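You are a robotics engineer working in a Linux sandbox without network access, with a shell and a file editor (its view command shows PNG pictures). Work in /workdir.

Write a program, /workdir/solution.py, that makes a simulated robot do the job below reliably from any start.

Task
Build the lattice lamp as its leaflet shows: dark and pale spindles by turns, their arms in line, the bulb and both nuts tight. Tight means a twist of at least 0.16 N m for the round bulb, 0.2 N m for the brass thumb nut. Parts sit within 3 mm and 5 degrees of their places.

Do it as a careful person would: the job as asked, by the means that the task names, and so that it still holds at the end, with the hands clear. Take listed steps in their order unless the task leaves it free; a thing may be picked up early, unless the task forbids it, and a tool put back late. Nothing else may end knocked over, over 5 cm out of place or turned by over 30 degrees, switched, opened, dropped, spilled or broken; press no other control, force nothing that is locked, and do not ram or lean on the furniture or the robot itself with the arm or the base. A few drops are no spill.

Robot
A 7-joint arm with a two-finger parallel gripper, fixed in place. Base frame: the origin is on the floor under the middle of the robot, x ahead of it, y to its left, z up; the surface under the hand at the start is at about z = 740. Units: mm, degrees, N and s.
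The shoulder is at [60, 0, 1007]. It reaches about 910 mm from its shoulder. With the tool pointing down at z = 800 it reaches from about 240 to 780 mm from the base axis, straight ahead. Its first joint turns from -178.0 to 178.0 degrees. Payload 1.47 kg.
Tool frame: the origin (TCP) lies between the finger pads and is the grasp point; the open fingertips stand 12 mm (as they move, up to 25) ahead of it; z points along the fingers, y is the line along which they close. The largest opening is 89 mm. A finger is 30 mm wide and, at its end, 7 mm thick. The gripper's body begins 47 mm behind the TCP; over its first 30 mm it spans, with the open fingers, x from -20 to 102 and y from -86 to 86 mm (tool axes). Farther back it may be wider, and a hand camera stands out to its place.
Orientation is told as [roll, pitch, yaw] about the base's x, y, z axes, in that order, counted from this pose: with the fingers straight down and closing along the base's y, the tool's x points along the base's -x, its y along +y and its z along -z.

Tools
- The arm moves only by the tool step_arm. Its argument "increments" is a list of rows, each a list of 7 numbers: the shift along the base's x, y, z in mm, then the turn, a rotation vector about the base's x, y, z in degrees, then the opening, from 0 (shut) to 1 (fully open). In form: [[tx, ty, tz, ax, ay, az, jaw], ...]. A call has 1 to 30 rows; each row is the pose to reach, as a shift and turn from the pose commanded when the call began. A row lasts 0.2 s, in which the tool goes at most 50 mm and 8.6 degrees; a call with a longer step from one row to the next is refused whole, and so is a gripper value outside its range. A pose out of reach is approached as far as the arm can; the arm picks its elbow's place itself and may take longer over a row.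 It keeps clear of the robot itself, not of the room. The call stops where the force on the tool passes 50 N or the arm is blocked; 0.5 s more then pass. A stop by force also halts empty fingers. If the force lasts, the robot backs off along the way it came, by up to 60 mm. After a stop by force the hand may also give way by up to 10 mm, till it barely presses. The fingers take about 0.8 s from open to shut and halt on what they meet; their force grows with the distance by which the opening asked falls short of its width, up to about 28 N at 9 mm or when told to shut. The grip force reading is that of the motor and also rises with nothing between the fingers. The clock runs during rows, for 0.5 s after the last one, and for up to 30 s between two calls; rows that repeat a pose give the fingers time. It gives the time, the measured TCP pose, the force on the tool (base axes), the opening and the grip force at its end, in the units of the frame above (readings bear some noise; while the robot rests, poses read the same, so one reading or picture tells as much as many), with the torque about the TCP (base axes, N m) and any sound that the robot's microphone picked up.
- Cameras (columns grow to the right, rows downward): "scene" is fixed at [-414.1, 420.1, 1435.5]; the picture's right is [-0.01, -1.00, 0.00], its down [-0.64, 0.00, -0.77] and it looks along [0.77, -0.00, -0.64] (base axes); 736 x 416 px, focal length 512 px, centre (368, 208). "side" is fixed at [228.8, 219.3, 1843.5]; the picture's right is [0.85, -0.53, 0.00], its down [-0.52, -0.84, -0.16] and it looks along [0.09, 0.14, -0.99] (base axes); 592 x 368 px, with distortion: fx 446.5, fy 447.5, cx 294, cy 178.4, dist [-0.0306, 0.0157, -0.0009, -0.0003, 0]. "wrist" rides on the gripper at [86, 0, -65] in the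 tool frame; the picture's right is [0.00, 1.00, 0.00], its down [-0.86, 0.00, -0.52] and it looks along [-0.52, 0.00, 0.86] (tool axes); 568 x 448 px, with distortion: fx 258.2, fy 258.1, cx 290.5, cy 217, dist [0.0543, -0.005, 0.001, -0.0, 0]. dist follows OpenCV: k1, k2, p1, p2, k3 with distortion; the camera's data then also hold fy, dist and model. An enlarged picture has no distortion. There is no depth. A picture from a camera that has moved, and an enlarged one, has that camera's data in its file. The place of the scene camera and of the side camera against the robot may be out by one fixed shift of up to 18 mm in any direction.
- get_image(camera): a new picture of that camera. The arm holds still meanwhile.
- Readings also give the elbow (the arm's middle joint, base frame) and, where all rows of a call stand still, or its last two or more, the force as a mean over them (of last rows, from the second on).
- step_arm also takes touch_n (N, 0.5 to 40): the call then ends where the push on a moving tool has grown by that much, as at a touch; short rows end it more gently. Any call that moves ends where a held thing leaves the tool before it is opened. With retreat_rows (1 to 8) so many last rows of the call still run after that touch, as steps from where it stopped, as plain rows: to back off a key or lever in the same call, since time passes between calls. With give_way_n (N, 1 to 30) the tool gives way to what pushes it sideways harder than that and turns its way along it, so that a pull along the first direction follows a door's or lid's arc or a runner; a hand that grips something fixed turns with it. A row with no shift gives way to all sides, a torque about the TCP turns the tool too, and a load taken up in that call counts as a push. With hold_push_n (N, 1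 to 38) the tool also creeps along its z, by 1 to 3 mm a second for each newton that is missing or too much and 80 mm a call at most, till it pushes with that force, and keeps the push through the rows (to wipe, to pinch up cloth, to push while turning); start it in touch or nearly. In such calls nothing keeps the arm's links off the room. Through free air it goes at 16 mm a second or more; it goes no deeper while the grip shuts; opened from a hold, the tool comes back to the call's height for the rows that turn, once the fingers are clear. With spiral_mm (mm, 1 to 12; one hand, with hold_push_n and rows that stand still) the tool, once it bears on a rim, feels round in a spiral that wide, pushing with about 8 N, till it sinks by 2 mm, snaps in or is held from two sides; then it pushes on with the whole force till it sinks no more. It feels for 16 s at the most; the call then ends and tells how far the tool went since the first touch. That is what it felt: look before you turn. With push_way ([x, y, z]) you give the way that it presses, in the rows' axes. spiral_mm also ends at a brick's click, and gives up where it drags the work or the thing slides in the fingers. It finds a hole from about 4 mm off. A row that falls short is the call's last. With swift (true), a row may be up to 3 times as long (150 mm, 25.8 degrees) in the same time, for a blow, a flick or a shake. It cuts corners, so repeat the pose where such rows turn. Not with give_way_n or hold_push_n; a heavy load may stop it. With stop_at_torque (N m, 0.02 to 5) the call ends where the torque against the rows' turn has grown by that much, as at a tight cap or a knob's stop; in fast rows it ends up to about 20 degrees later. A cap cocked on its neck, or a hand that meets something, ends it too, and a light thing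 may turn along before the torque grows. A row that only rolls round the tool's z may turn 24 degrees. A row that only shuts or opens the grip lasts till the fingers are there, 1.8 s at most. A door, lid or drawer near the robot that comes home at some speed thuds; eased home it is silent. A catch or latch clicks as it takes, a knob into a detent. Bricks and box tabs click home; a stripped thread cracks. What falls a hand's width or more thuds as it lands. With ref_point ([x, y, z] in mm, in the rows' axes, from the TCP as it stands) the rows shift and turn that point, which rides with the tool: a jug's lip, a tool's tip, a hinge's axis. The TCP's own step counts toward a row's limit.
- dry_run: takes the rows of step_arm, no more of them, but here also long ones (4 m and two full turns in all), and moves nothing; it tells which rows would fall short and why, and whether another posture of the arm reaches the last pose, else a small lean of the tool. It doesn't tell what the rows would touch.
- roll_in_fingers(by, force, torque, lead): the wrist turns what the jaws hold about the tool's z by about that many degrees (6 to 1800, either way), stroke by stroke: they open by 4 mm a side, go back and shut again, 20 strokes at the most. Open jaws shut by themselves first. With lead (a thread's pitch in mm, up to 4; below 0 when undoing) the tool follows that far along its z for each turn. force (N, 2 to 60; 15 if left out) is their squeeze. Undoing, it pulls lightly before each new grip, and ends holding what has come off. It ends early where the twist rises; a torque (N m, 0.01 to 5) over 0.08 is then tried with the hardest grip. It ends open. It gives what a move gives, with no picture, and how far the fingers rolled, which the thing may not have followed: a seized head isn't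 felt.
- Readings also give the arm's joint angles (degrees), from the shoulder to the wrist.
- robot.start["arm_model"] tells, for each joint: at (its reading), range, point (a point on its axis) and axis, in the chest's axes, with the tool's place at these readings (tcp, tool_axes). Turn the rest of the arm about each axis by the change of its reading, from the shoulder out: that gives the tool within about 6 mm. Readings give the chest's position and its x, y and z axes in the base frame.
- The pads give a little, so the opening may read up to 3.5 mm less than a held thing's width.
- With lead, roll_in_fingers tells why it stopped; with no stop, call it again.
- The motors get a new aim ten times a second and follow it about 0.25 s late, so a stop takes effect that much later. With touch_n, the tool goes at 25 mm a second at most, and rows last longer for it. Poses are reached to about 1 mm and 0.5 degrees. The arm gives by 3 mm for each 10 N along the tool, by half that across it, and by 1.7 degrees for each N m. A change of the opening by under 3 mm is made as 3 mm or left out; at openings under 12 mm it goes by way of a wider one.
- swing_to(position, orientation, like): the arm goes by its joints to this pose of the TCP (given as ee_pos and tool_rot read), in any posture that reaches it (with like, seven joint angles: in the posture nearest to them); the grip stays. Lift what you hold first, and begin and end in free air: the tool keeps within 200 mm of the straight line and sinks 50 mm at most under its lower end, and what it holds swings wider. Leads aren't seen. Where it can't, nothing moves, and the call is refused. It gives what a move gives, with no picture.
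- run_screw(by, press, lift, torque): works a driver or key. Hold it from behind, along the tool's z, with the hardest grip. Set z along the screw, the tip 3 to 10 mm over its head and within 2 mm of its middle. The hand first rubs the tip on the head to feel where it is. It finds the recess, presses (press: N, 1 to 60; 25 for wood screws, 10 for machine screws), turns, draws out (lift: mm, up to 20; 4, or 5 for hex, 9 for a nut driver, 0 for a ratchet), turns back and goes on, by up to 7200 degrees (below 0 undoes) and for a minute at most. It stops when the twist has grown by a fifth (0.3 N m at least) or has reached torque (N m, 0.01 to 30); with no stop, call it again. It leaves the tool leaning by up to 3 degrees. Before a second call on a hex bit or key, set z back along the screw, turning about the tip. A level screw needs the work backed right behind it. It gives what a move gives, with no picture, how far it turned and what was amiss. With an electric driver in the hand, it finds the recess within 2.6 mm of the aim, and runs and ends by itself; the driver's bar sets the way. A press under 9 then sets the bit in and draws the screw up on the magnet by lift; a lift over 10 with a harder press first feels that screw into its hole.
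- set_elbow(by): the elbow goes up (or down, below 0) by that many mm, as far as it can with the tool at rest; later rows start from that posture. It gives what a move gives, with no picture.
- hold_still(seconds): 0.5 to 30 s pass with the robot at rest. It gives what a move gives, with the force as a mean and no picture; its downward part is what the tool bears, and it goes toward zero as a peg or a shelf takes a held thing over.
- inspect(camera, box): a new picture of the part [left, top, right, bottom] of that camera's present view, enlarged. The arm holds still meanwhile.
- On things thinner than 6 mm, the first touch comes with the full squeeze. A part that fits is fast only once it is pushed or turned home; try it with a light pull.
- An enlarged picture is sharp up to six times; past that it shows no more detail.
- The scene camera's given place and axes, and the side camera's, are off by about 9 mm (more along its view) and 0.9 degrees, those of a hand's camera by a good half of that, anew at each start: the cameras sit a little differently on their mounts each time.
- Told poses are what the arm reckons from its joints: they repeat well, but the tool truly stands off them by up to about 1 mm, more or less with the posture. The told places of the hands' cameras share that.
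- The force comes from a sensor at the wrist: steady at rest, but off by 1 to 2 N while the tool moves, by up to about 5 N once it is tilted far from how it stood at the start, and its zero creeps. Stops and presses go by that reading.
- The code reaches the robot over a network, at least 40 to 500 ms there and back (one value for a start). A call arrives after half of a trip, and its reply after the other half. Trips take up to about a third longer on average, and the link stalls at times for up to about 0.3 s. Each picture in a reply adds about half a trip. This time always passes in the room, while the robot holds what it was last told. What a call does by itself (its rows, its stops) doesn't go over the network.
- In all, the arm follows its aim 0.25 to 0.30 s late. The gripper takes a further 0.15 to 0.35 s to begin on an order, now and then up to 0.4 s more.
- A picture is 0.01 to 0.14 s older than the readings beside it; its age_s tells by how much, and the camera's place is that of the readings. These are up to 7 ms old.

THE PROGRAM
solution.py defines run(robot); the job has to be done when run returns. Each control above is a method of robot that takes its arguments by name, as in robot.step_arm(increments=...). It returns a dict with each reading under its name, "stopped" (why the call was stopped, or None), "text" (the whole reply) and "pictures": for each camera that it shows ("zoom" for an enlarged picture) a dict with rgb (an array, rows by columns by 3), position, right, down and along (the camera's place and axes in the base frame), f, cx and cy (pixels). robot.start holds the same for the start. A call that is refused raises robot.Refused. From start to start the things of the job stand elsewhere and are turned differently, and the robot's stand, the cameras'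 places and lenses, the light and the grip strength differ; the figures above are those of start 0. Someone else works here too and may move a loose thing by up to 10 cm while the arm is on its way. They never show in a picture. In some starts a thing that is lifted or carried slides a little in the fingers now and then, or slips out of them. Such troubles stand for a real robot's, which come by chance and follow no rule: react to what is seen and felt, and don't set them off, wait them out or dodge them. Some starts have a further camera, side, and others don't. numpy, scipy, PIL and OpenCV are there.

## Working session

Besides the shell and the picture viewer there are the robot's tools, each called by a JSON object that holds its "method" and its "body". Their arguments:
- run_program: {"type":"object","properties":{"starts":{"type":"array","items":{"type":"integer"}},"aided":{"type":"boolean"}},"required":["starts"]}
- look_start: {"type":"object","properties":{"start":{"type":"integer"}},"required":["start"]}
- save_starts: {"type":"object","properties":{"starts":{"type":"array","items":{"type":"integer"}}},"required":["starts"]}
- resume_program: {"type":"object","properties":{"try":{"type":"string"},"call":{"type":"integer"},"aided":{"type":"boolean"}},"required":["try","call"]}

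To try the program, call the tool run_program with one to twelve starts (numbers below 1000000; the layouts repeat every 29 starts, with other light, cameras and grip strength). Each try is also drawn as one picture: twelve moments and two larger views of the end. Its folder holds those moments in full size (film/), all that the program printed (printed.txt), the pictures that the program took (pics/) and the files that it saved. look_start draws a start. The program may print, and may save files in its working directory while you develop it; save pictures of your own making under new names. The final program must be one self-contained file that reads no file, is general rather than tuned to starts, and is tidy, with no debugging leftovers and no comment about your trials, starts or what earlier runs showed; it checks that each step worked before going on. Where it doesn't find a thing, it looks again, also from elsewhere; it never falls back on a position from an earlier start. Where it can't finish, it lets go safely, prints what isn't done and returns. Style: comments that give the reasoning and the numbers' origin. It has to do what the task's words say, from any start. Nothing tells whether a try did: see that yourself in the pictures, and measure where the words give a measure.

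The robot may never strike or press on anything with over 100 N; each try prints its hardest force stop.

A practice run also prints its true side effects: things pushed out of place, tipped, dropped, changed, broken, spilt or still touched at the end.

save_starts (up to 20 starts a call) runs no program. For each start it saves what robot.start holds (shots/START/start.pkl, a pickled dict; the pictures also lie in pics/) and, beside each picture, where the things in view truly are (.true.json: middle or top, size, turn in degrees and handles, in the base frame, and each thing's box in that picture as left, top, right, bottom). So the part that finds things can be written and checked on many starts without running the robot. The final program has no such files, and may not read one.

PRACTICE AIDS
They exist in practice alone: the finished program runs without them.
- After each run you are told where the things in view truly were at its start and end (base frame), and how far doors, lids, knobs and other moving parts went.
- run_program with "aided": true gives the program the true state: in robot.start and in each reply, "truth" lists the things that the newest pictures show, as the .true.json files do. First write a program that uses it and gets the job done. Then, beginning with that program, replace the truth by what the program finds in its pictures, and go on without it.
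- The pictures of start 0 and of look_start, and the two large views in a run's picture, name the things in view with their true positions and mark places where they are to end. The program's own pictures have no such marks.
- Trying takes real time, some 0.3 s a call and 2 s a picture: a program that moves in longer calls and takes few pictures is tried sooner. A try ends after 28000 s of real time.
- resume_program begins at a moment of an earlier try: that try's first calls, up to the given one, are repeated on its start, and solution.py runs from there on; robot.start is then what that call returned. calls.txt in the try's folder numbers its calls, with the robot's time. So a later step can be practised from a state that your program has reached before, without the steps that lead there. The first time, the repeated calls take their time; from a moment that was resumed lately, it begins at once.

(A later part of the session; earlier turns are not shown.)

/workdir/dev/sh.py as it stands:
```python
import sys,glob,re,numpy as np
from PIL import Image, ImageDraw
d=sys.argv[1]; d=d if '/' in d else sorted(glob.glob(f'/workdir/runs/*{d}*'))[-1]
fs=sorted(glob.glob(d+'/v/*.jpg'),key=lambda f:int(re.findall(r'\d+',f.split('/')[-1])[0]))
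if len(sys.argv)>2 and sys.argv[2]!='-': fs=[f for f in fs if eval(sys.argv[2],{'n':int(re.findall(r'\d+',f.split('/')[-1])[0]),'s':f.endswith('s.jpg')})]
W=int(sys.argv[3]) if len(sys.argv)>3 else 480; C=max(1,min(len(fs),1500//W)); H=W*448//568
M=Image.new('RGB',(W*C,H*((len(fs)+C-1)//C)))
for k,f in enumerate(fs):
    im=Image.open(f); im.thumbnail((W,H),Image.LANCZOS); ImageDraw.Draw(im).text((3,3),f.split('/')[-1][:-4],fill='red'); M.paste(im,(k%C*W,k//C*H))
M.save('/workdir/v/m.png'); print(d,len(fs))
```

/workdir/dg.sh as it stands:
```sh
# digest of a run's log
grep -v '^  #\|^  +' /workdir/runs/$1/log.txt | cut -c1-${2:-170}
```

{"method": "resume_program", "body": {"try": "runs/016_start0", "call": 606, "aided": true}}

```text
start 0: the program ran to its end; ended at 1565 s after 107 calls; force stops 0; side effects: none; picture: runs/017_start0/film.png
truly, at the start (base frame, mm): weighted lamp plinth middle [444.0, 391.0, 845.0], turned -49.0 degrees; dark spindle middle [317.0, 771.0, 780.0], turned 69.0 degrees; dark spindle middle [260.0, 681.0, 791.0], turned -45.0 degrees; dark spindle middle [363.0, 713.0, 780.0], turned -96.0 degrees; dark spindle middle [327.0, 613.0, 791.0], turned -45.0 degrees; dark spindle middle [398.0, 639.0, 780.0], turned 14.0 degrees; pale spindle middle [576.0, 216.0, 791.0], turned -45.0 degrees; pale spindle middle [610.0, 182.0, 791.0], turned -45.0 degrees; pale spindle middle [666.0, 206.0, 780.0], turned -49.0 degrees; pale spindle middle [592.0, 100.0, 780.0], turned 140.0 degrees; pale spindle middle [711.0, 81.0, 791.0], turned -45.0 degrees; bored post middle [144.0, 359.0, 771.0], turned -154.0 degrees; bored post middle [129.0, 692.0, 751.0], turned -34.0 degrees; bored post middle [441.0, 607.0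, 771.0], turned 114.0 degrees; bored post middle [220.0, 797.0, 771.0], turned 28.0 degrees; middle rail middle [102.0, 536.0, 750.0], turned 136.0 degrees
truly, at the end (base frame, mm): weighted lamp plinth middle [444.0, 391.0, 845.0], turned -49.0 degrees; dark spindle middle [317.0, 771.0, 780.0], turned 69.0 degrees; dark spindle middle [365.0, 418.0, 813.0], turned -50.0 degrees; dark spindle middle [363.0, 713.0, 780.0], turned -96.0 degrees; dark spindle middle [459.0, 309.0, 813.0], turned 138.0 degrees; dark spindle middle [412.0, 364.0, 813.0], turned -49.0 degrees; pale spindle middle [436.0, 337.0, 813.0], turned 131.0 degrees; pale spindle middle [389.0, 391.0, 813.0], turned 130.0 degrees; pale spindle middle [666.0, 206.0, 780.0], turned -49.0 degrees; pale spindle middle [592.0, 100.0, 780.0], turned 140.0 degrees; pale spindle middle [711.0, 81.0, 791.0], turned -45.0 degrees; bored post middle [345.0, 442.0, 813.0], turned 172.0 degrees; bored post middle [129.0, 692.0, 751.0], turned -34.0 degrees; bored post middle [480.0, 286.0, 813.0], turned 116.0 degrees; bored post middle [345.0, 442.0, 895.0], turned 58.0 degrees; middle rail middle [412.0, 364.0, 854.0], turned 131.0 degrees
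```

```bash
cd /workdir; R=$(ls runs | tail -1); echo $R; bash dg.sh $R 150 | grep -v '^look\|^take\|^plan'; grep 'roll_in\|touch_n.: 9' runs/$R/log.txt | cut -c1-170
```

```text
017_start0
CHECKPOINT 606 BUILD left nut t 1062.0
in hand 624 0.93/237 0.95/239 [-0.0, 0.3, -0.4, 0.1, 0.0, 0.0]  
refit plinth 0.88/11 [0.5, 0.2, 0.0, -0.0, 0.0, -0.0]
lowered [0.2, -0.2, 2.4] calls 3
nut at 210.3612269814712
    TEXT fingers rolled: 360.0 | strokes: 3
NUT 630 (np.float64(0.9611840385624029), 352) [0.3, 0.4, 208.3, 0.0, 0.0, 0.0]
    TEXT fingers rolled: 360.0 | strokes: 3
NUT 633 (np.float64(0.9637720825460467), 354) [0.1, 0.4, 207.2, 0.0, 0.0, 0.0]
    TEXT fingers rolled: 360.0 | strokes: 3
NUT 636 (np.float64(0.9653439569766187), 355) [0.2, 0.6, 205.7, 0.0, 0.0, 0.0]
    TEXT fingers rolled: 360.0 | strokes: 3
NUT 639 (np.float64(0.9627949172456134), 353) [0.0, 0.7, 204.4, 0.1, 0.0, 0.0]
    TEXT fingers rolled: 360.0 | strokes: 3
NUT 642 (np.float64(0.964939099999049), 355) [0.2, 0.4, 203.2, 0.1, 0.0, 0.0]
    TEXT fingers rolled: 331.0 | strokes: 5 | stopped: the twist at the wrist rose to the torque asked for
NUT 645 (np.float64(0.9601274693908693), 354) [-0.1, 0.2, 202.2, 0.1, 0.0, -0.0]
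verify 650 nut 0.99/326 [0.1, 0.2, 0.2, 0.1, 0.1, -0.0] 
CHECKPOINT 650 BUILD right nut t 1301.8
in hand 668 0.92/239 0.93/241 [-0.2, 0.2, -0.2, 0.1, 0.1, -0.0]  
refit plinth 0.80/181 [-0.3, 1.1, 0.1, 0.0, -0.0, -0.0]
lowered [0.0, -0.3, 1.6] calls 3
nut at 209.64474970933736
    TEXT fingers rolled: 360.0 | strokes: 3
NUT 674 (np.float64(0.940056116076745), 353) [0.2, -0.3, 208.2, 0.0, 0.0, -0.0]
    TEXT fingers rolled: 360.0 | strokes: 3
NUT 677 (np.float64(0.9368323779638738), 353) [0.3, -0.5, 206.9, -0.0, 0.0, -0.0]
    TEXT fingers rolled: 360.0 | strokes: 3
NUT 680 (np.float64(0.933098063928875), 352) [0.3, -0.5, 205.7, -0.0, 0.0, -0.0]
    TEXT fingers rolled: 360.0 | strokes: 3
NUT 683 (np.float64(0.934556932508417), 353) [0.2, -0.6, 204.4, -0.0, 0.1, -0.0]
    TEXT fingers rolled: 360.0 | strokes: 3
NUT 686 (np.float64(0.9407408101842294), 352) [0.2, -0.2, 203.2, -0.0, 0.1, -0.0]
    TEXT fingers rolled: 337.0 | strokes: 4 | stopped: the twist at the wrist rose to the torque asked for
NUT 689 (np.float64(0.9601000994909261), 351) [0.2, -0.7, 202.0, -0.0, 0.1, -0.0]
verify 694 nut 0.96/328 [0.3, -0.8, 0.3, -0.1, 0.3, -0.0] 
CHECKPOINT 694 nuts t 1530.9
[698, 702, 708, 712]
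CHECKPOINT 712 studied t 1563.8
  #627 4x[0,0,-6,0,0,0,0]{'touch_n': 9.0} -> [345,441.2,977.1] F[-4.1,-3.4,6.4] T[0,0.18,0.04] w25.6  
  #628 roll_in_fingers{'by': 360,'force': 15,'torque': 0.28,'lead': 2.0} -> [345,441.6,976.1] F[0.4,-0.2,0.6] T[0.08,0.05,0.03] w38.4  
  #631 roll_in_fingers{'by': 360,'force': 15,'torque': 0.28,'lead': 2.0} -> [345,441.2,975.6] F[0.5,-0.2,0.6] T[0.08,0.07,0.05] w38.4  
  #634 roll_in_fingers{'by': 360,'force': 15,'torque': 0.28,'lead': 2.0} -> [345.2,441.1,974.5] F[0.4,-0.1,0.4] T[0.07,0.05,0.04] w38.4  
  #637 roll_in_fingers{'by': 360,'force': 15,'torque': 0.28,'lead': 2.0} -> [345,441.4,972.6] F[0.4,-0.2,0.5] T[0.09,0.05,0.05] w38.4  
  #640 roll_in_fingers{'by': 360,'force': 15,'torque': 0.28,'lead': 2.0} -> [345,441,972] F[0.5,-0.1,0.6] T[0.08,0.07,0.04] w38.4  
  #643 roll_in_fingers{'by': 360,'force': 15,'torque': 0.28,'lead': 2.0} -> [344.8,441.1,970.3] F[0.5,-0.2,0.6] T[0.09,0.05,0.05] w38.4  the twist at the wrist rose to th
  #671 4x[0,0,-6,0,0,0,0]{'touch_n': 9.0} -> [478.6,285.9,976.4] F[-2,-3.4,6] T[0.04,0.11,0.04] w25.9  
  #672 roll_in_fingers{'by': 360,'force': 15,'torque': 0.28,'lead': 2.0} -> [479.5,285.8,975.4] F[0.3,-0.1,0.5] T[0.07,0.03,0.05] w39.1  
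  #675 roll_in_fingers{'by': 360,'force': 15,'torque': 0.28,'lead': 2.0} -> [479,285.7,973.6] F[0.3,-0.1,0.5] T[0.09,0.03,0.04] w39.1  
  #678 roll_in_fingers{'by': 360,'force': 15,'torque': 0.28,'lead': 2.0} -> [479.2,285.6,972.5] F[0.3,-0.1,0.4] T[0.08,0.03,0.05] w39.1  
  #681 roll_in_fingers{'by': 360,'force': 15,'torque': 0.28,'lead': 2.0} -> [478.8,285.7,971.3] F[0.3,-0.2,0.5] T[0.1,0.02,0.05] w39.1  
  #684 roll_in_fingers{'by': 360,'force': 15,'torque': 0.28,'lead': 2.0} -> [479.5,285.8,970.3] F[0.2,-0.3,0.6] T[0.11,0.01,0.05] w39.1  
  #687 roll_in_fingers{'by': 360,'force': 15,'torque': 0.28,'lead': 2.0} -> [479.7,285.3,969.4] F[0.1,-0.2,0.3] T[0.1,-0.03,0.04] w39.1  the twist at the wrist rose to th
```

```bash
cd /workdir; python3 dev/sh.py 017_start0 "n>=694" 500
```

```text
/workdir/runs/017_start0 2
```

View /workdir/runs/017_start0/film.png

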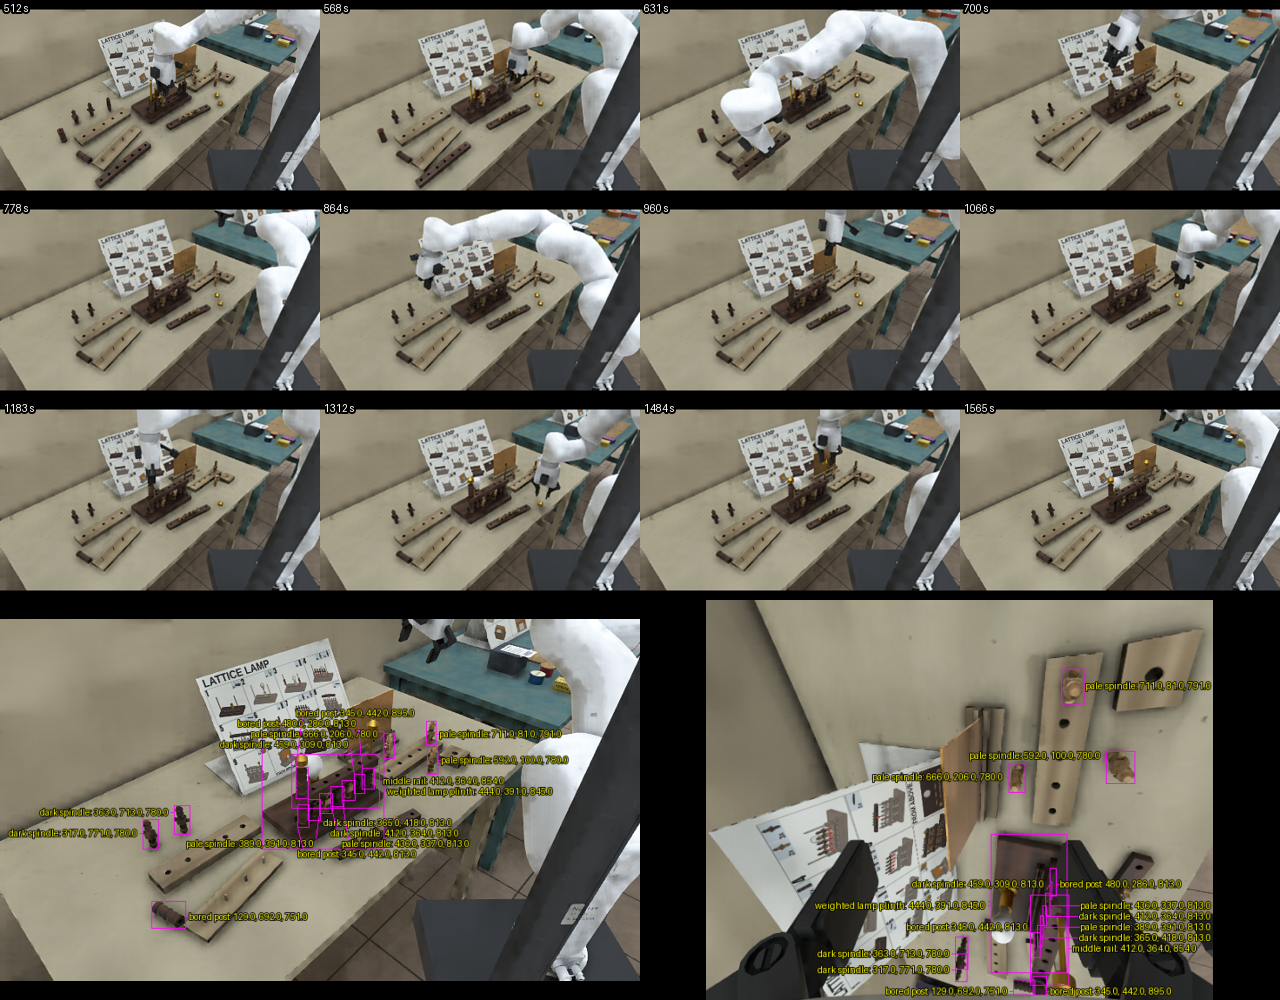

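```bash
cd /workdir && ls -la . src dev runs && wc -l src/* && cat build.sh
```

```text
.:
total 140
drwxr-xr-x  9 agent agent  4096 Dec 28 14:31 .
drwxr-xr-x 22 root  root   4096 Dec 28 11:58 ..
-rw-r--r--  1 agent agent   280 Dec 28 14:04 build.sh
drwxr-xr-x  2 agent agent  4096 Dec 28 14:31 dev
-rw-r--r--  1 agent agent    90 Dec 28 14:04 dg.sh
drwxr-xr-x  2 agent agent  4096 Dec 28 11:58 pics
drwxr-xr-x 29 agent agent  4096 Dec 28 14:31 runs
drwxr-xr-x 42 agent agent  4096 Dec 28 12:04 shots
-rw-r--r--  1 agent agent 91444 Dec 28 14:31 solution.py
drwxr-xr-x  2 agent agent  4096 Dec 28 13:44 src
drwxr-xr-x  3 agent agent  4096 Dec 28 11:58 start0
drwxr-xr-x  2 agent agent  4096 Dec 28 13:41 v

dev:
total 340
drwxr-xr-x 2 agent agent 4096 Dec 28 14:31 .
drwxr-xr-x 9 agent agent 4096 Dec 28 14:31 ..
-rw-r--r-- 1 agent agent 3680 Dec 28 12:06 base.py
-rw-r--r-- 1 agent agent  440 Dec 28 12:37 cal1.pkl
-rw-r--r-- 1 agent agent  440 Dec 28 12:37 cal10.pkl
-rw-r--r-- 1 agent agent  440 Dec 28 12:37 cal13.pkl
-rw-r--r-- 1 agent agent  440 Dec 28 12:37 cal14.pkl
-rw-r--r-- 1 agent agent  440 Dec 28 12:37 cal17.pkl
-rw-r--r-- 1 agent agent  440 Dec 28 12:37 cal18.pkl
-rw-r--r-- 1 agent agent  440 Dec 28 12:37 cal19.pkl
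-rw-r--r-- 1 agent agent  440 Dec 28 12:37 cal2.pkl
-rw-r--r-- 1 agent agent  440 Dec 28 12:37 cal4.pkl
-rw-r--r-- 1 agent agent  440 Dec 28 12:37 cal8.pkl
-rw-r--r-- 1 agent agent  278 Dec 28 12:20 cam0.pkl
-rw-r--r-- 1 agent agent 4190 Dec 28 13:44 dv.py
-rw-r--r-- 1 agent agent  803 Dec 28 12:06 e1.py
-rw-r--r-- 1 agent agent 1744 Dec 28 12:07 e2.py
-rw-r--r-- 1 agent agent 1611 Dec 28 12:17 e3.py
-rw-r--r-- 1 agent agent 2572 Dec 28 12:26 e4.py
-rw-r--r-- 1 agent agent  291 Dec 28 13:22 ed.py
-rw-r--r-- 1 agent agent 8066 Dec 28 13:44 h.py
-rw-r--r-- 1 agent agent  939 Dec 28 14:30 jt.py
-rw-r--r-- 1 agent agent 1438 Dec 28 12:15 m1.py
-rw-r--r-- 1 agent agent  525 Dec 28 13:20 m10.py
-rw-r--r-- 1 agent agent  514 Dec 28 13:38 m11.py
-rw-r--r-- 1 agent agent 1127 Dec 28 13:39 m12.py
-rw-r--r-- 1 agent agent 2673 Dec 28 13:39 m13.py
-rw-r--r-- 1 agent agent  353 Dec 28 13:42 m14.py
-rw-r--r-- 1 agent agent  581 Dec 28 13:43 m15.py
-rw-r--r-- 1 agent agent 1238 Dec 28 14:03 m16.py
-rw-r--r-- 1 agent agent  751 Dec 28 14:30 m17.py
-rw-r--r-- 1 agent agent  430 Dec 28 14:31 m18.py
-rw-r--r-- 1 agent agent 3058 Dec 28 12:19 m2.py
-rw-r--r-- 1 agent agent 1157 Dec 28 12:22 m3.py
-rw-r--r-- 1 agent agent 2145 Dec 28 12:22 m4.py
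-rw-r--r-- 1 agent agent 1745 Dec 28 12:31 m5.py
-rw-r--r-- 1 agent agent 1149 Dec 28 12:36 m6.py
-rw-r--r-- 1 agent agent  877 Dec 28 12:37 m7.py
-rw-r--r-- 1 agent agent 2106 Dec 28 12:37 m8.py
-rw-r--r-- 1 agent agent 1460 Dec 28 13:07 m9.py
-rw-r--r-- 1 agent agent  905 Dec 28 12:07 mont.py
-rw-r--r-- 1 agent agent 1739 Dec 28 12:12 rect.py
-rw-r--r-- 1 agent agent  157 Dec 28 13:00 run11.sh
-rw-r--r-- 1 agent agent  155 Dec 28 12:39 run7.sh
-rw-r--r-- 1 agent agent  751 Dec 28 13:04 sh.py
-rw-r--r-- 1 agent agent  342 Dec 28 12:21 t1.py
-rw-r--r-- 1 agent agent  599 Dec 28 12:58 t10.py
-rw-r--r-- 1 agent agent 1366 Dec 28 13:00 t11.py
-rw-r--r-- 1 agent agent  383 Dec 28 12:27 t2.py
-rw-r--r-- 1 agent agent 1275 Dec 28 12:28 t3.py
-rw-r--r-- 1 agent agent 1626 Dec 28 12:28 t4.py
-rw-r--r-- 1 agent agent 1105 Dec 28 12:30 t5.py
-rw-r--r-- 1 agent agent  801 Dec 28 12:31 t6.py
-rw-r--r-- 1 agent agent 1632 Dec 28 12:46 t7.py
-rw-r--r-- 1 agent agent  442 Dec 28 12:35 t8.py
-rw-r--r-- 1 agent agent 1013 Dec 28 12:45 t9.py
-rw-r--r-- 1 agent agent 4958 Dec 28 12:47 world1.pkl
-rw-r--r-- 1 agent agent 4958 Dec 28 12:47 world10.pkl
-rw-r--r-- 1 agent agent 4958 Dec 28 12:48 world13.pkl
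-rw-r--r-- 1 agent agent 4787 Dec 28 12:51 world14.pkl
-rw-r--r-- 1 agent agent 4787 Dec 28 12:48 world17.pkl
-rw-r--r-- 1 agent agent 4787 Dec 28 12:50 world18.pkl
-rw-r--r-- 1 agent agent 4958 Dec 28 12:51 world19.pkl
-rw-r--r-- 1 agent agent 4958 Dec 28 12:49 world2.pkl
-rw-r--r-- 1 agent agent 4787 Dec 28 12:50 world4.pkl
-rw-r--r-- 1 agent agent 4958 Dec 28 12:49 world8.pkl
-rw-r--r-- 1 agent agent  170 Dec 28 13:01 x1.py
-rw-r--r-- 1 agent agent 1040 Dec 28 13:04 x2.py
-rw-r--r-- 1 agent agent 1020 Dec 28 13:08 x3.py
-rw-r--r-- 1 agent agent  597 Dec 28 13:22 x4.py
-rw-r--r-- 1 agent agent  809 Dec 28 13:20 x5.py
-rw-r--r-- 1 agent agent  501 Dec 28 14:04 x6.py
-rw-r--r-- 1 agent agent 1206 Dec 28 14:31 x7.py

runs:
total 116
drwxr-xr-x 29 agent agent 4096 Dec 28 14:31 .
drwxr-xr-x  9 agent agent 4096 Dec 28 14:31 ..
drwxr-xr-x  3 agent agent 4096 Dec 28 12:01 002_start1
drwxr-xr-x  4 agent agent 4096 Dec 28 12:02 003_start0
drwxr-xr-x  4 agent agent 4096 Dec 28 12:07 005_start0
drwxr-xr-x  4 agent agent 4096 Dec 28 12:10 006_start0
drwxr-xr-x  4 agent agent 4096 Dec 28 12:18 007_start1
drwxr-xr-x  4 agent agent 4096 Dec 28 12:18 007_start10
drwxr-xr-x  4 agent agent 4096 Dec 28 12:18 007_start13
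drwxr-xr-x  4 agent agent 4096 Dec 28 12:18 007_start14
drwxr-xr-x  4 agent agent 4096 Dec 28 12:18 007_start17
drwxr-xr-x  4 agent agent 4096 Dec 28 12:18 007_start18
drwxr-xr-x  4 agent agent 4096 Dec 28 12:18 007_start19
drwxr-xr-x  4 agent agent 4096 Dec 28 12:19 007_start2
drwxr-xr-x  4 agent agent 4096 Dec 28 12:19 007_start4
drwxr-xr-x  4 agent agent 4096 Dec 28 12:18 007_start8
drwxr-xr-x  4 agent agent 4096 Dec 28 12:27 008_start0
drwxr-xr-x  4 agent agent 4096 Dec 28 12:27 008_start6
drwxr-xr-x  6 agent agent 4096 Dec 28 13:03 009_start0
drwxr-xr-x  6 agent agent 4096 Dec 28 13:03 009_start4
drwxr-xr-x  6 agent agent 4096 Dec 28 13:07 010_start0
drwxr-xr-x  3 agent agent 4096 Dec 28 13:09 011_start0
drwxr-xr-x  6 agent agent 4096 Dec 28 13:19 012_start0
drwxr-xr-x  4 agent agent 4096 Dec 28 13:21 013_start0
drwxr-xr-x  6 agent agent 4096 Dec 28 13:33 014_start0
drwxr-xr-x  6 agent agent 4096 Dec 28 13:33 014_start1
drwxr-xr-x  6 agent agent 4096 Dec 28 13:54 015_start0
drwxr-xr-x  6 agent agent 4096 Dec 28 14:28 016_start0
drwxr-xr-x  6 agent agent 4096 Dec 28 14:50 017_start0

src:
total 112
drwxr-xr-x 2 agent agent  4096 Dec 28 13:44 .
drwxr-xr-x 9 agent agent  4096 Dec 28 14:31 ..
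-rw-r--r-- 1 agent agent  8826 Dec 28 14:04 10_shapes.py
-rw-r--r-- 1 agent agent  5585 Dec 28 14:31 20_models.py
-rw-r--r-- 1 agent agent 14254 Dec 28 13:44 30_vision.py
-rw-r--r-- 1 agent agent 15578 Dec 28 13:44 40_search.py
-rw-r--r-- 1 agent agent  5714 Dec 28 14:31 45_grips.py
-rw-r--r-- 1 agent agent  8372 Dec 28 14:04 50_arm.py
-rw-r--r-- 1 agent agent  8669 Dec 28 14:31 60_plan.py
-rw-r--r-- 1 agent agent 10716 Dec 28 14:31 70_work.py
-rw-r--r-- 1 agent agent  4444 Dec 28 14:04 80_build.py
  229 src/10_shapes.py
  101 src/20_models.py
  283 src/30_vision.py
  279 src/40_search.py
  105 src/45_grips.py
  164 src/50_arm.py
  141 src/60_plan.py
  231 src/70_work.py
   94 src/80_build.py
 1627 total
# build.sh [dev script] [run checkpoint]
cd /workdir; if [ -z "$1" ]; then cat src/*.py > solution.py; else cat src/*.py dev/h.py dev/$1.py > solution.py; fi
if [ -n "$2" ]; then sed -i "s/^CK=None/CK=('$2',$3)/" solution.py; fi
python3 -m pyflakes solution.py 2>/dev/null | head
```

```bash
cd /workdir && cat src/0* src/10_shapes.py src/20_models.py 2>/dev/null
```

```text
import collections
import functools
import itertools

import numpy as np
import cv2
from scipy import ndimage
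from scipy.spatial import ConvexHull
from scipy.spatial.transform import Rotation

# ---------------------------------------------------------------------------
# Geometry.  Lengths are mm, angles degrees, forces N.  A pose is a 4x4 matrix.
# ---------------------------------------------------------------------------
UP = np.array([0., 0., 1.])


def unit(v):
    v = np.asarray(v, float)
    return v / np.maximum(np.linalg.norm(v, axis=-1, keepdims=True), 1e-9)


def wrap(angle):
    return (angle + 180.) % 360. - 180.


def bearing(v):
    return np.degrees(np.arctan2(v[1], v[0]))


def angle_between(a, b):
    return np.degrees(np.arccos(np.clip(np.dot(unit(a), unit(b)), -1., 1.)))


def shift(x=0., y=0., z=0.):
    T = np.eye(4)
    T[:3, 3] = x, y, z
    return T


def turn(axis, angle):
    """Pose turned about the 'x', 'y' or 'z' axis."""
    i, j = {'x': (1, 2), 'y': (2, 0), 'z': (0, 1)}[axis]
    T = np.eye(4)
    T[i, i] = T[j, j] = np.cos(np.radians(angle))
    T[j, i] = np.sin(np.radians(angle))
    T[i, j] = -T[j, i]
    return T


def twist(v):
    """Pose from a shift and a rotation vector in radians."""
    T = shift(*v[:3])
    T[:3, :3] = cv2.Rodrigues(np.array(v[3:], float))[0]
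    return T


def untwist(T):
    return np.r_[T[:3, 3], Rotation.from_matrix(T[:3, :3]).as_rotvec()]


def inverse(T):
    out = np.eye(4)
    out[:3, :3] = T[:3, :3].T
    out[:3, 3] = -T[:3, :3].T @ T[:3, 3]
    return out


def apply(T, points):
    return np.asarray(points, float) @ T[:3, :3].T + T[:3, 3]


def spaced(lo, hi, step):
    """Middles of equal pieces of lo..hi, none longer than step."""
    n = max(1, int(np.ceil((hi - lo) / step)))
    return lo + (np.arange(n) + .5) * (hi - lo) / n


def circle(radius, z, step):
    a = spaced(0., 2 * np.pi, min(step / radius, .6))
    c, s = np.cos(a), np.sin(a)
    return np.c_[radius * c, radius * s, np.full_like(a, z)], np.c_[-s, c, 0 * a]


def thinned(P, step):
    """One of the points from each cube of this size."""
    return P[np.unique(np.round(P / step), axis=0, return_index=True)[1]]


class Box:
    """A block; the spans are given in the frame 'at'."""

    def __init__(self, x, y, z, at=np.eye(4), colour=None):
        spans = np.array([x, y, z], float)
        self.half = (spans[:, 1] - spans[:, 0]) / 2
        self.at = at @ shift(*spans.mean(axis=1))
        self.colour = colour

    def distance(self, P):
        q = np.abs(P) - self.half
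        return np.linalg.norm(np.maximum(q, 0.), axis=-1) + np.minimum(q.max(axis=-1), 0.)

    def edges(self, eye, step):
        """Points and directions of the edges that border a face turned to the eye."""
        points, ways = [np.zeros((0, 3))], [np.zeros((0, 3))]
        for k in range(3):
            i, j = (k + 1) % 3, (k + 2) % 3
            along = spaced(-self.half[k], self.half[k], step)
            for si, sj in ((1, 1), (1, -1), (-1, 1), (-1, -1)):
                if si * eye[i] > self.half[i] or sj * eye[j] > self.half[j]:
                    P = np.zeros((len(along), 3))
                    P[:, k], P[:, i], P[:, j] = along, si * self.half[i], sj * self.half[j]
                    points.append(P)
                    ways.append(np.tile(np.eye(3)[k], (len(P), 1)))
        return np.vstack(points), np.vstack(ways)

    def skin(self, step):
        ticks = [np.linspace(-h, h, int(np.ceil(2 * h / step)) + 1) for h in self.half]
        P = np.stack(np.meshgrid(*ticks), -1).reshape(-1, 3)
        return P[self.distance(P) > -1e-6]


class Lathe:
    """A turned shape about z; the profile lists (radius, z) with z rising."""

    def __init__(self, profile, at=np.eye(4), colour=None):
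        r, z = np.array(profile, float).T
        middle = (z[0] + z[-1]) / 2
        self.r, self.z = np.r_[0., r, 0.], np.r_[z[0], z, z[-1]] - middle
        self.half = np.array([r.max(), r.max(), self.z[-1]])
        self.at = at @ shift(z=middle)
        self.colour = colour
        self.normal = unit(np.c_[np.diff(self.z), -np.diff(self.r)])

    def distance(self, P):
        radial = np.hypot(P[..., 0], P[..., 1]) - np.interp(P[..., 2], self.z[1:-1], self.r[1:-1])
        return np.maximum(radial, np.abs(P[..., 2]) - self.half[2])

    def edges(self, eye, step):
        """Creases, and the outline where the surface turns away from the eye."""
        points, ways = [np.zeros((0, 3))], [np.zeros((0, 3))]
        for i in range(1, len(self.r) - 1):
            P, way = circle(self.r[i], self.z[i], step)
            outward = (P[:, :2] * (eye[:2] - P[:, :2])).sum(axis=1) / self.r[i]
            before, after = (n[0] * outward + n[1] * (eye[2] - self.z[i]) > 0 for n in self.normal[i - 1:i + 1])
            crease = self.normal[i - 1] @ self.normal[i] < .75      # bends by over 41 degrees
            keep = (before | after) if crease else (before != after)
            points.append(P[keep])
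            ways.append(way[keep])
            nr, nz = self.normal[i]
            cos = (self.r[i] + nz / max(nr, 1e-6) * (self.z[i] - eye[2])) / max(np.hypot(*eye[:2]), 1e-6)
            if nr > 1e-6 and abs(cos) < 1:
                for a in np.arctan2(eye[1], eye[0]) + np.arccos(cos) * np.array([1, -1]):
                    A, B = (np.array([self.r[k] * np.cos(a), self.r[k] * np.sin(a), self.z[k]]) for k in (i, i + 1))
                    part = spaced(0., 1., step / np.linalg.norm(B - A))
                    points.append(A + part[:, None] * (B - A))
                    ways.append(np.tile(unit(B - A), (len(part), 1)))
        return np.vstack(points), np.vstack(ways)

    def skin(self, step):
        rings = []
        for i in range(len(self.r) - 1):
            length = np.hypot(self.r[i + 1] - self.r[i], self.z[i + 1] - self.z[i])
            for t in np.linspace(0, 1, int(np.ceil(length / step)) + 1)[1:]:
                radius = max(.1, self.r[i] + t * (self.r[i + 1] - self.r[i]))
                rings.append(circle(radius, self.z[i] + t * (self.z[i + 1] - self.z[i]), step)[0])
        return np.vstack(rings)


class Rim:
    """The mouth of a hole that opens toward z: an edge to see, no solid."""

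    def __init__(self, radius, at):
        self.radius, self.at = radius, at

    def edges(self, eye, step):
        P, way = circle(self.radius, 0., step / 2)
        return (P, way) if eye[2] > .2 * np.linalg.norm(eye) else (P[:0], way[:0])


class Lines:
    """Straight edges that are always in sight, each given by its two ends."""

    def __init__(self, ends):
        self.ends = np.array(ends, float)
        self.centre, self.radius = self.ends.mean(axis=(0, 1)), 50.

    def edges(self, eye, step):
        parts = [spaced(0., 1., step / np.linalg.norm(b - a))[:, None] for a, b in self.ends]
        return (np.vstack([a + t * (b - a) for (a, b), t in zip(self.ends, parts)]),
                np.vstack([0 * t + unit(b - a) for (a, b), t in zip(self.ends, parts)]))


class Shape:
    """Solids and rims in one frame."""

    def __init__(self, *pieces):
        self.pieces = pieces
        self.solids = [p for p in pieces if not isinstance(p, Rim)]
        self.skin = np.vstack([apply(s.at, s.skin(5.)) for s in self.solids])
        self.centre = (self.skin.min(axis=0) + self.skin.max(axis=0)) / 2
        self.radius = np.linalg.norm(self.skin - self.centre, axis=1).max()

    def distance(self, P):
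        return np.min([s.distance(apply(inverse(s.at), P)) for s in self.solids], axis=0)

    def hides(self, eye, P):
        """Which of the points are hidden from the eye, both given in the shape's frame."""
        hidden = np.zeros(len(P), bool)
        for solid in self.solids:
            back = inverse(solid.at)
            start = apply(back, P)
            ray = unit(apply(back, eye) - start)
            ray[np.abs(ray) < 1e-9] = 1e-9
            ends = np.stack([(-solid.half - start) / ray, (solid.half - start) / ray])
            near = np.maximum(ends.min(axis=0).max(axis=1), 0.)
            far = np.minimum(ends.max(axis=0).min(axis=1), np.linalg.norm(eye - P, axis=1))
            hit = np.flatnonzero(~hidden & (far > near + .3))
            if len(hit):
                t = near[hit, None] + (far - near)[hit, None] * spaced(0., 1., 1 / 3 if isinstance(solid, Box) else 1 / 24)
                depth = solid.distance(start[hit, None] + t[..., None] * ray[hit, None])
                hidden[hit] = depth.min(axis=1) < -.25
        return hidden

    def edges(self, eye, step):
        found = [(p.at, p.edges(apply(inverse(p.at), eye), step)) for p in self.pieces]
        P = np.vstack([apply(at, e[0]) for at, e in found])
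        way = np.vstack([e[1] @ at[:3, :3].T for at, e in found])
        seen = ~self.hides(eye, P)
        return P[seen], way[seen]


# ---------------------------------------------------------------------------
# The kit and the hand, as measured in enlarged pictures.  A thing's origin is the middle of
# its foot, with z up as it stands and x along its length.
# ---------------------------------------------------------------------------
TABLE = 740.
ROW, PITCH, ROD_X, ROD_TOP = -42.5, 36., 103., 210.     # the lattice, in the plinth's frame
BAR_TOP, POST_LENGTH, TENON = 42., 62., 9.
SLOT_Y, SLOT_FLOOR, SLOT_TOP = -14.5, 24., 40.6
SOCKET_Y, SOCKET_TOP, HOLDER_FLOOR = 40., 72.5, 5.
RACK_HOLES, PEGS = (-96, -48, 0, 48, 96), (-87, -29, 29, 87)


def mirrored(half, middle):
    return [(r, middle - z) for r, z in half[::-1]] + [(r, middle + z) for r, z in half]


def block(length, width, low, high, colour, x=0., y=0.):
    return Box((x - length / 2, x + length / 2), (y - width / 2, y + width / 2), (low, high), colour=colour)


def spindle(colour):
    half = [(6.65, 7.6), (4.8, 11.2), (7.6, 16.35), (8.1, 19.25), (6.25, 22.6), (4.1, 26.3), (8.4, 27.8), (8.4, 31),
            (4.95, 31), (4.95, 38.2), (3.75, 40)]
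    arm = [(3.75, 8.75), (3.3, 11.1), (4.9, 13.7), (4.9, 15), (2.9, 17.4)]
    return Shape(Lathe(mirrored(half, 40), colour=colour), block(17.5, 17.5, 32.4, 47.6, colour),
                 *[Lathe(arm, shift(z=40) @ turn('y', side), colour) for side in (90, -90)])


def rail(height, *more):
    return Shape(block(240, 28, 0, height, 'dark'), *[Rim(5.4, shift(x, 0, height)) for x in (ROD_X, -ROD_X)], *more)


SHAPES = {
    'plinth': Shape(
        block(269, 144.4, 0, 22, 'dark'), block(240, 28, 22, BAR_TOP, 'dark', y=ROW),
        *[block(196.4, 3.7, 22, SLOT_TOP, 'dark', y=SLOT_Y + side) for side in (5.1, -5.1)],
        *[Rim(5.5, shift(k * PITCH, ROW, BAR_TOP)) for k in range(-2, 3)],
        *[Lathe([(3.8, BAR_TOP), (3.8, ROD_TOP - 2), (2.7, ROD_TOP)], shift(x, ROW), 'brass') for x in (ROD_X, -ROD_X)],
        Lathe([(19.9, 22), (19.9, 24), (12.9, 30), (12.9, SOCKET_TOP)], shift(0, SOCKET_Y), 'brass'),
        Rim(8.6, shift(0, SOCKET_Y, SOCKET_TOP))),
    'dark spindle': spindle('dark'),
    'pale spindle': spindle('pale'),
    'post': Shape(
        Lathe(mirrored([(11.95, 1), (11.25, 3.1), (9.5, 5.05), (10.55, 8.5), (11.6, 13), (10.3, 17.45), (9, 20.95),
                        (11.9, 24), (11.9, 31)], 31), colour='dark'),
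        Rim(5.5, shift(z=62)), Rim(5.5, turn('x', 180))),
    'nut': Shape(Lathe([(11.6, 0), (13, 1.5), (13, 13.6), (3, 24.7)], colour='brass')),
    'middle rail': rail(20, *[Rim(6, shift(k * PITCH, 0, 20)) for k in range(-2, 3)]),
    'top rail': rail(16, *[block(length, 10.3, low, high, 'pale', x=24 * k) for k in range(-2, 3)
                           for length, low, high in ((22, 16, 22.6), (14, 22.6, 29), (5, 29, 35))]),
    'bulb': Shape(Lathe([(4.9, 0), (6.9, 2.5), (7, 15.5), (12, 30), (18, 40)]
                        + [(22.4 * np.cos(a), 55.6 + 22.4 * np.sin(a)) for a in np.radians([-25, -8, 8, 25, 45, 65, 80])],
                        colour='white')),
    'panel': Shape(block(178, 3, 0, 150, 'amber')),
    'stand': Shape(block(200, 58, 0, 12, 'beech'), *[block(200, 7, 12, 30, 'beech', y=y) for y in (5.4, -5.4)]),
    'holder': Shape(block(70, 60, 0, 21, 'beech'), Rim(7.4, shift(z=21))),
    'rack': Shape(block(250, 60, 0, 20, 'beech'), *[Rim(5.5, shift(x, 0, 20)) for x in RACK_HOLES]),
    'pegs': Shape(block(230, 59, 0, 12, 'beech'), *[Lathe([(3, 12), (3, 30)], shift(x), 'beech') for x in PEGS]),
    'leaflet': Shape(Box((-210, 210), (0, 3), (0, 297), turn('x', -28), 'white')),
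}
KIT = {'leaflet': 1, 'top rail': 1, 'middle rail': 1, 'rack': 2, 'pegs': 1, 'holder': 1, 'panel': 1,
       'bulb': 1, 'nut': 2, 'post': 4, 'dark spindle': 5, 'pale spindle': 5}


def fingertip(opening):
    """How far the tips stand ahead of the TCP: they swing on 55 mm links."""
    return np.sqrt(55. ** 2 - (opening / 2 - 9.) ** 2) - 30.


def finger_boxes(opening, grown=0.):
    """Blade, its backing, its hinge and the slanting outer link of both fingers."""
    face, tip = opening / 2, fingertip(opening)
    sizes = [(16, 0, 7, 0, 41), (9, 7, 14, 9, 41), (15, 4, 19, 39, 72), (9, 19, 28, 46, 75),
             (9, 28, 39, 53, 85), (9, 39, 44, 57 + opening / 9, 90), (9, 44, 56 - opening / 8, 58 + opening / 4, 90)]
    return [Box((-x - grown, x + grown), sorted((side * (face + inner - grown / 2), side * (face + outer + grown))),
                (tip - back - grown, tip - front + grown))
            for x, inner, outer, front, back in sizes for side in (1, -1)]


def finger_outline(opening):
    """The straight stretches of the fingers' outline, as (x, out from the pad, back from the tip)."""
    ends = [((17.15, 6.65, 3), (17.15, 6.65, 11)), ((15.3, 2.5, .85), (15.3, 6.5, .85)),
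            ((-13.95, 0, 5), (-13.95, 0, 35)), ((-11, 0, 1), (11, 0, 1)), ((7.5, 10.5, 10.35), (7.5, 13, 10.35))]
    return Lines([[(x, side * (opening / 2 + y), fingertip(opening) - z) for x, y, z in pair]
                  for pair in ends for side in (1, -1)])


HAND_BODY = [
    Box((-25, 31), (-52, 52), (-84, -47)), Box((-32, 35), (-51, 51), (-120, -84)),
    Box((-38, 38), (-54, 50), (-185, -120)), Box((-58, -30), (-18, 18), (-121, -81)),
    Box((-14, 14), (-15, 15), (-33, -5), shift(86, 0, -65) @ turn('y', -31)),       # the camera
    Box((-75, -10), (-7, 7), (-30, -14), shift(86, 0, -65) @ turn('y', -31)),       # its stalk
]


@functools.lru_cache(None)
def finger_screen(opening):
    """What of the hand may hide things from its camera."""
    return Shape(*finger_boxes(opening, 1.2), HAND_BODY[0])
```

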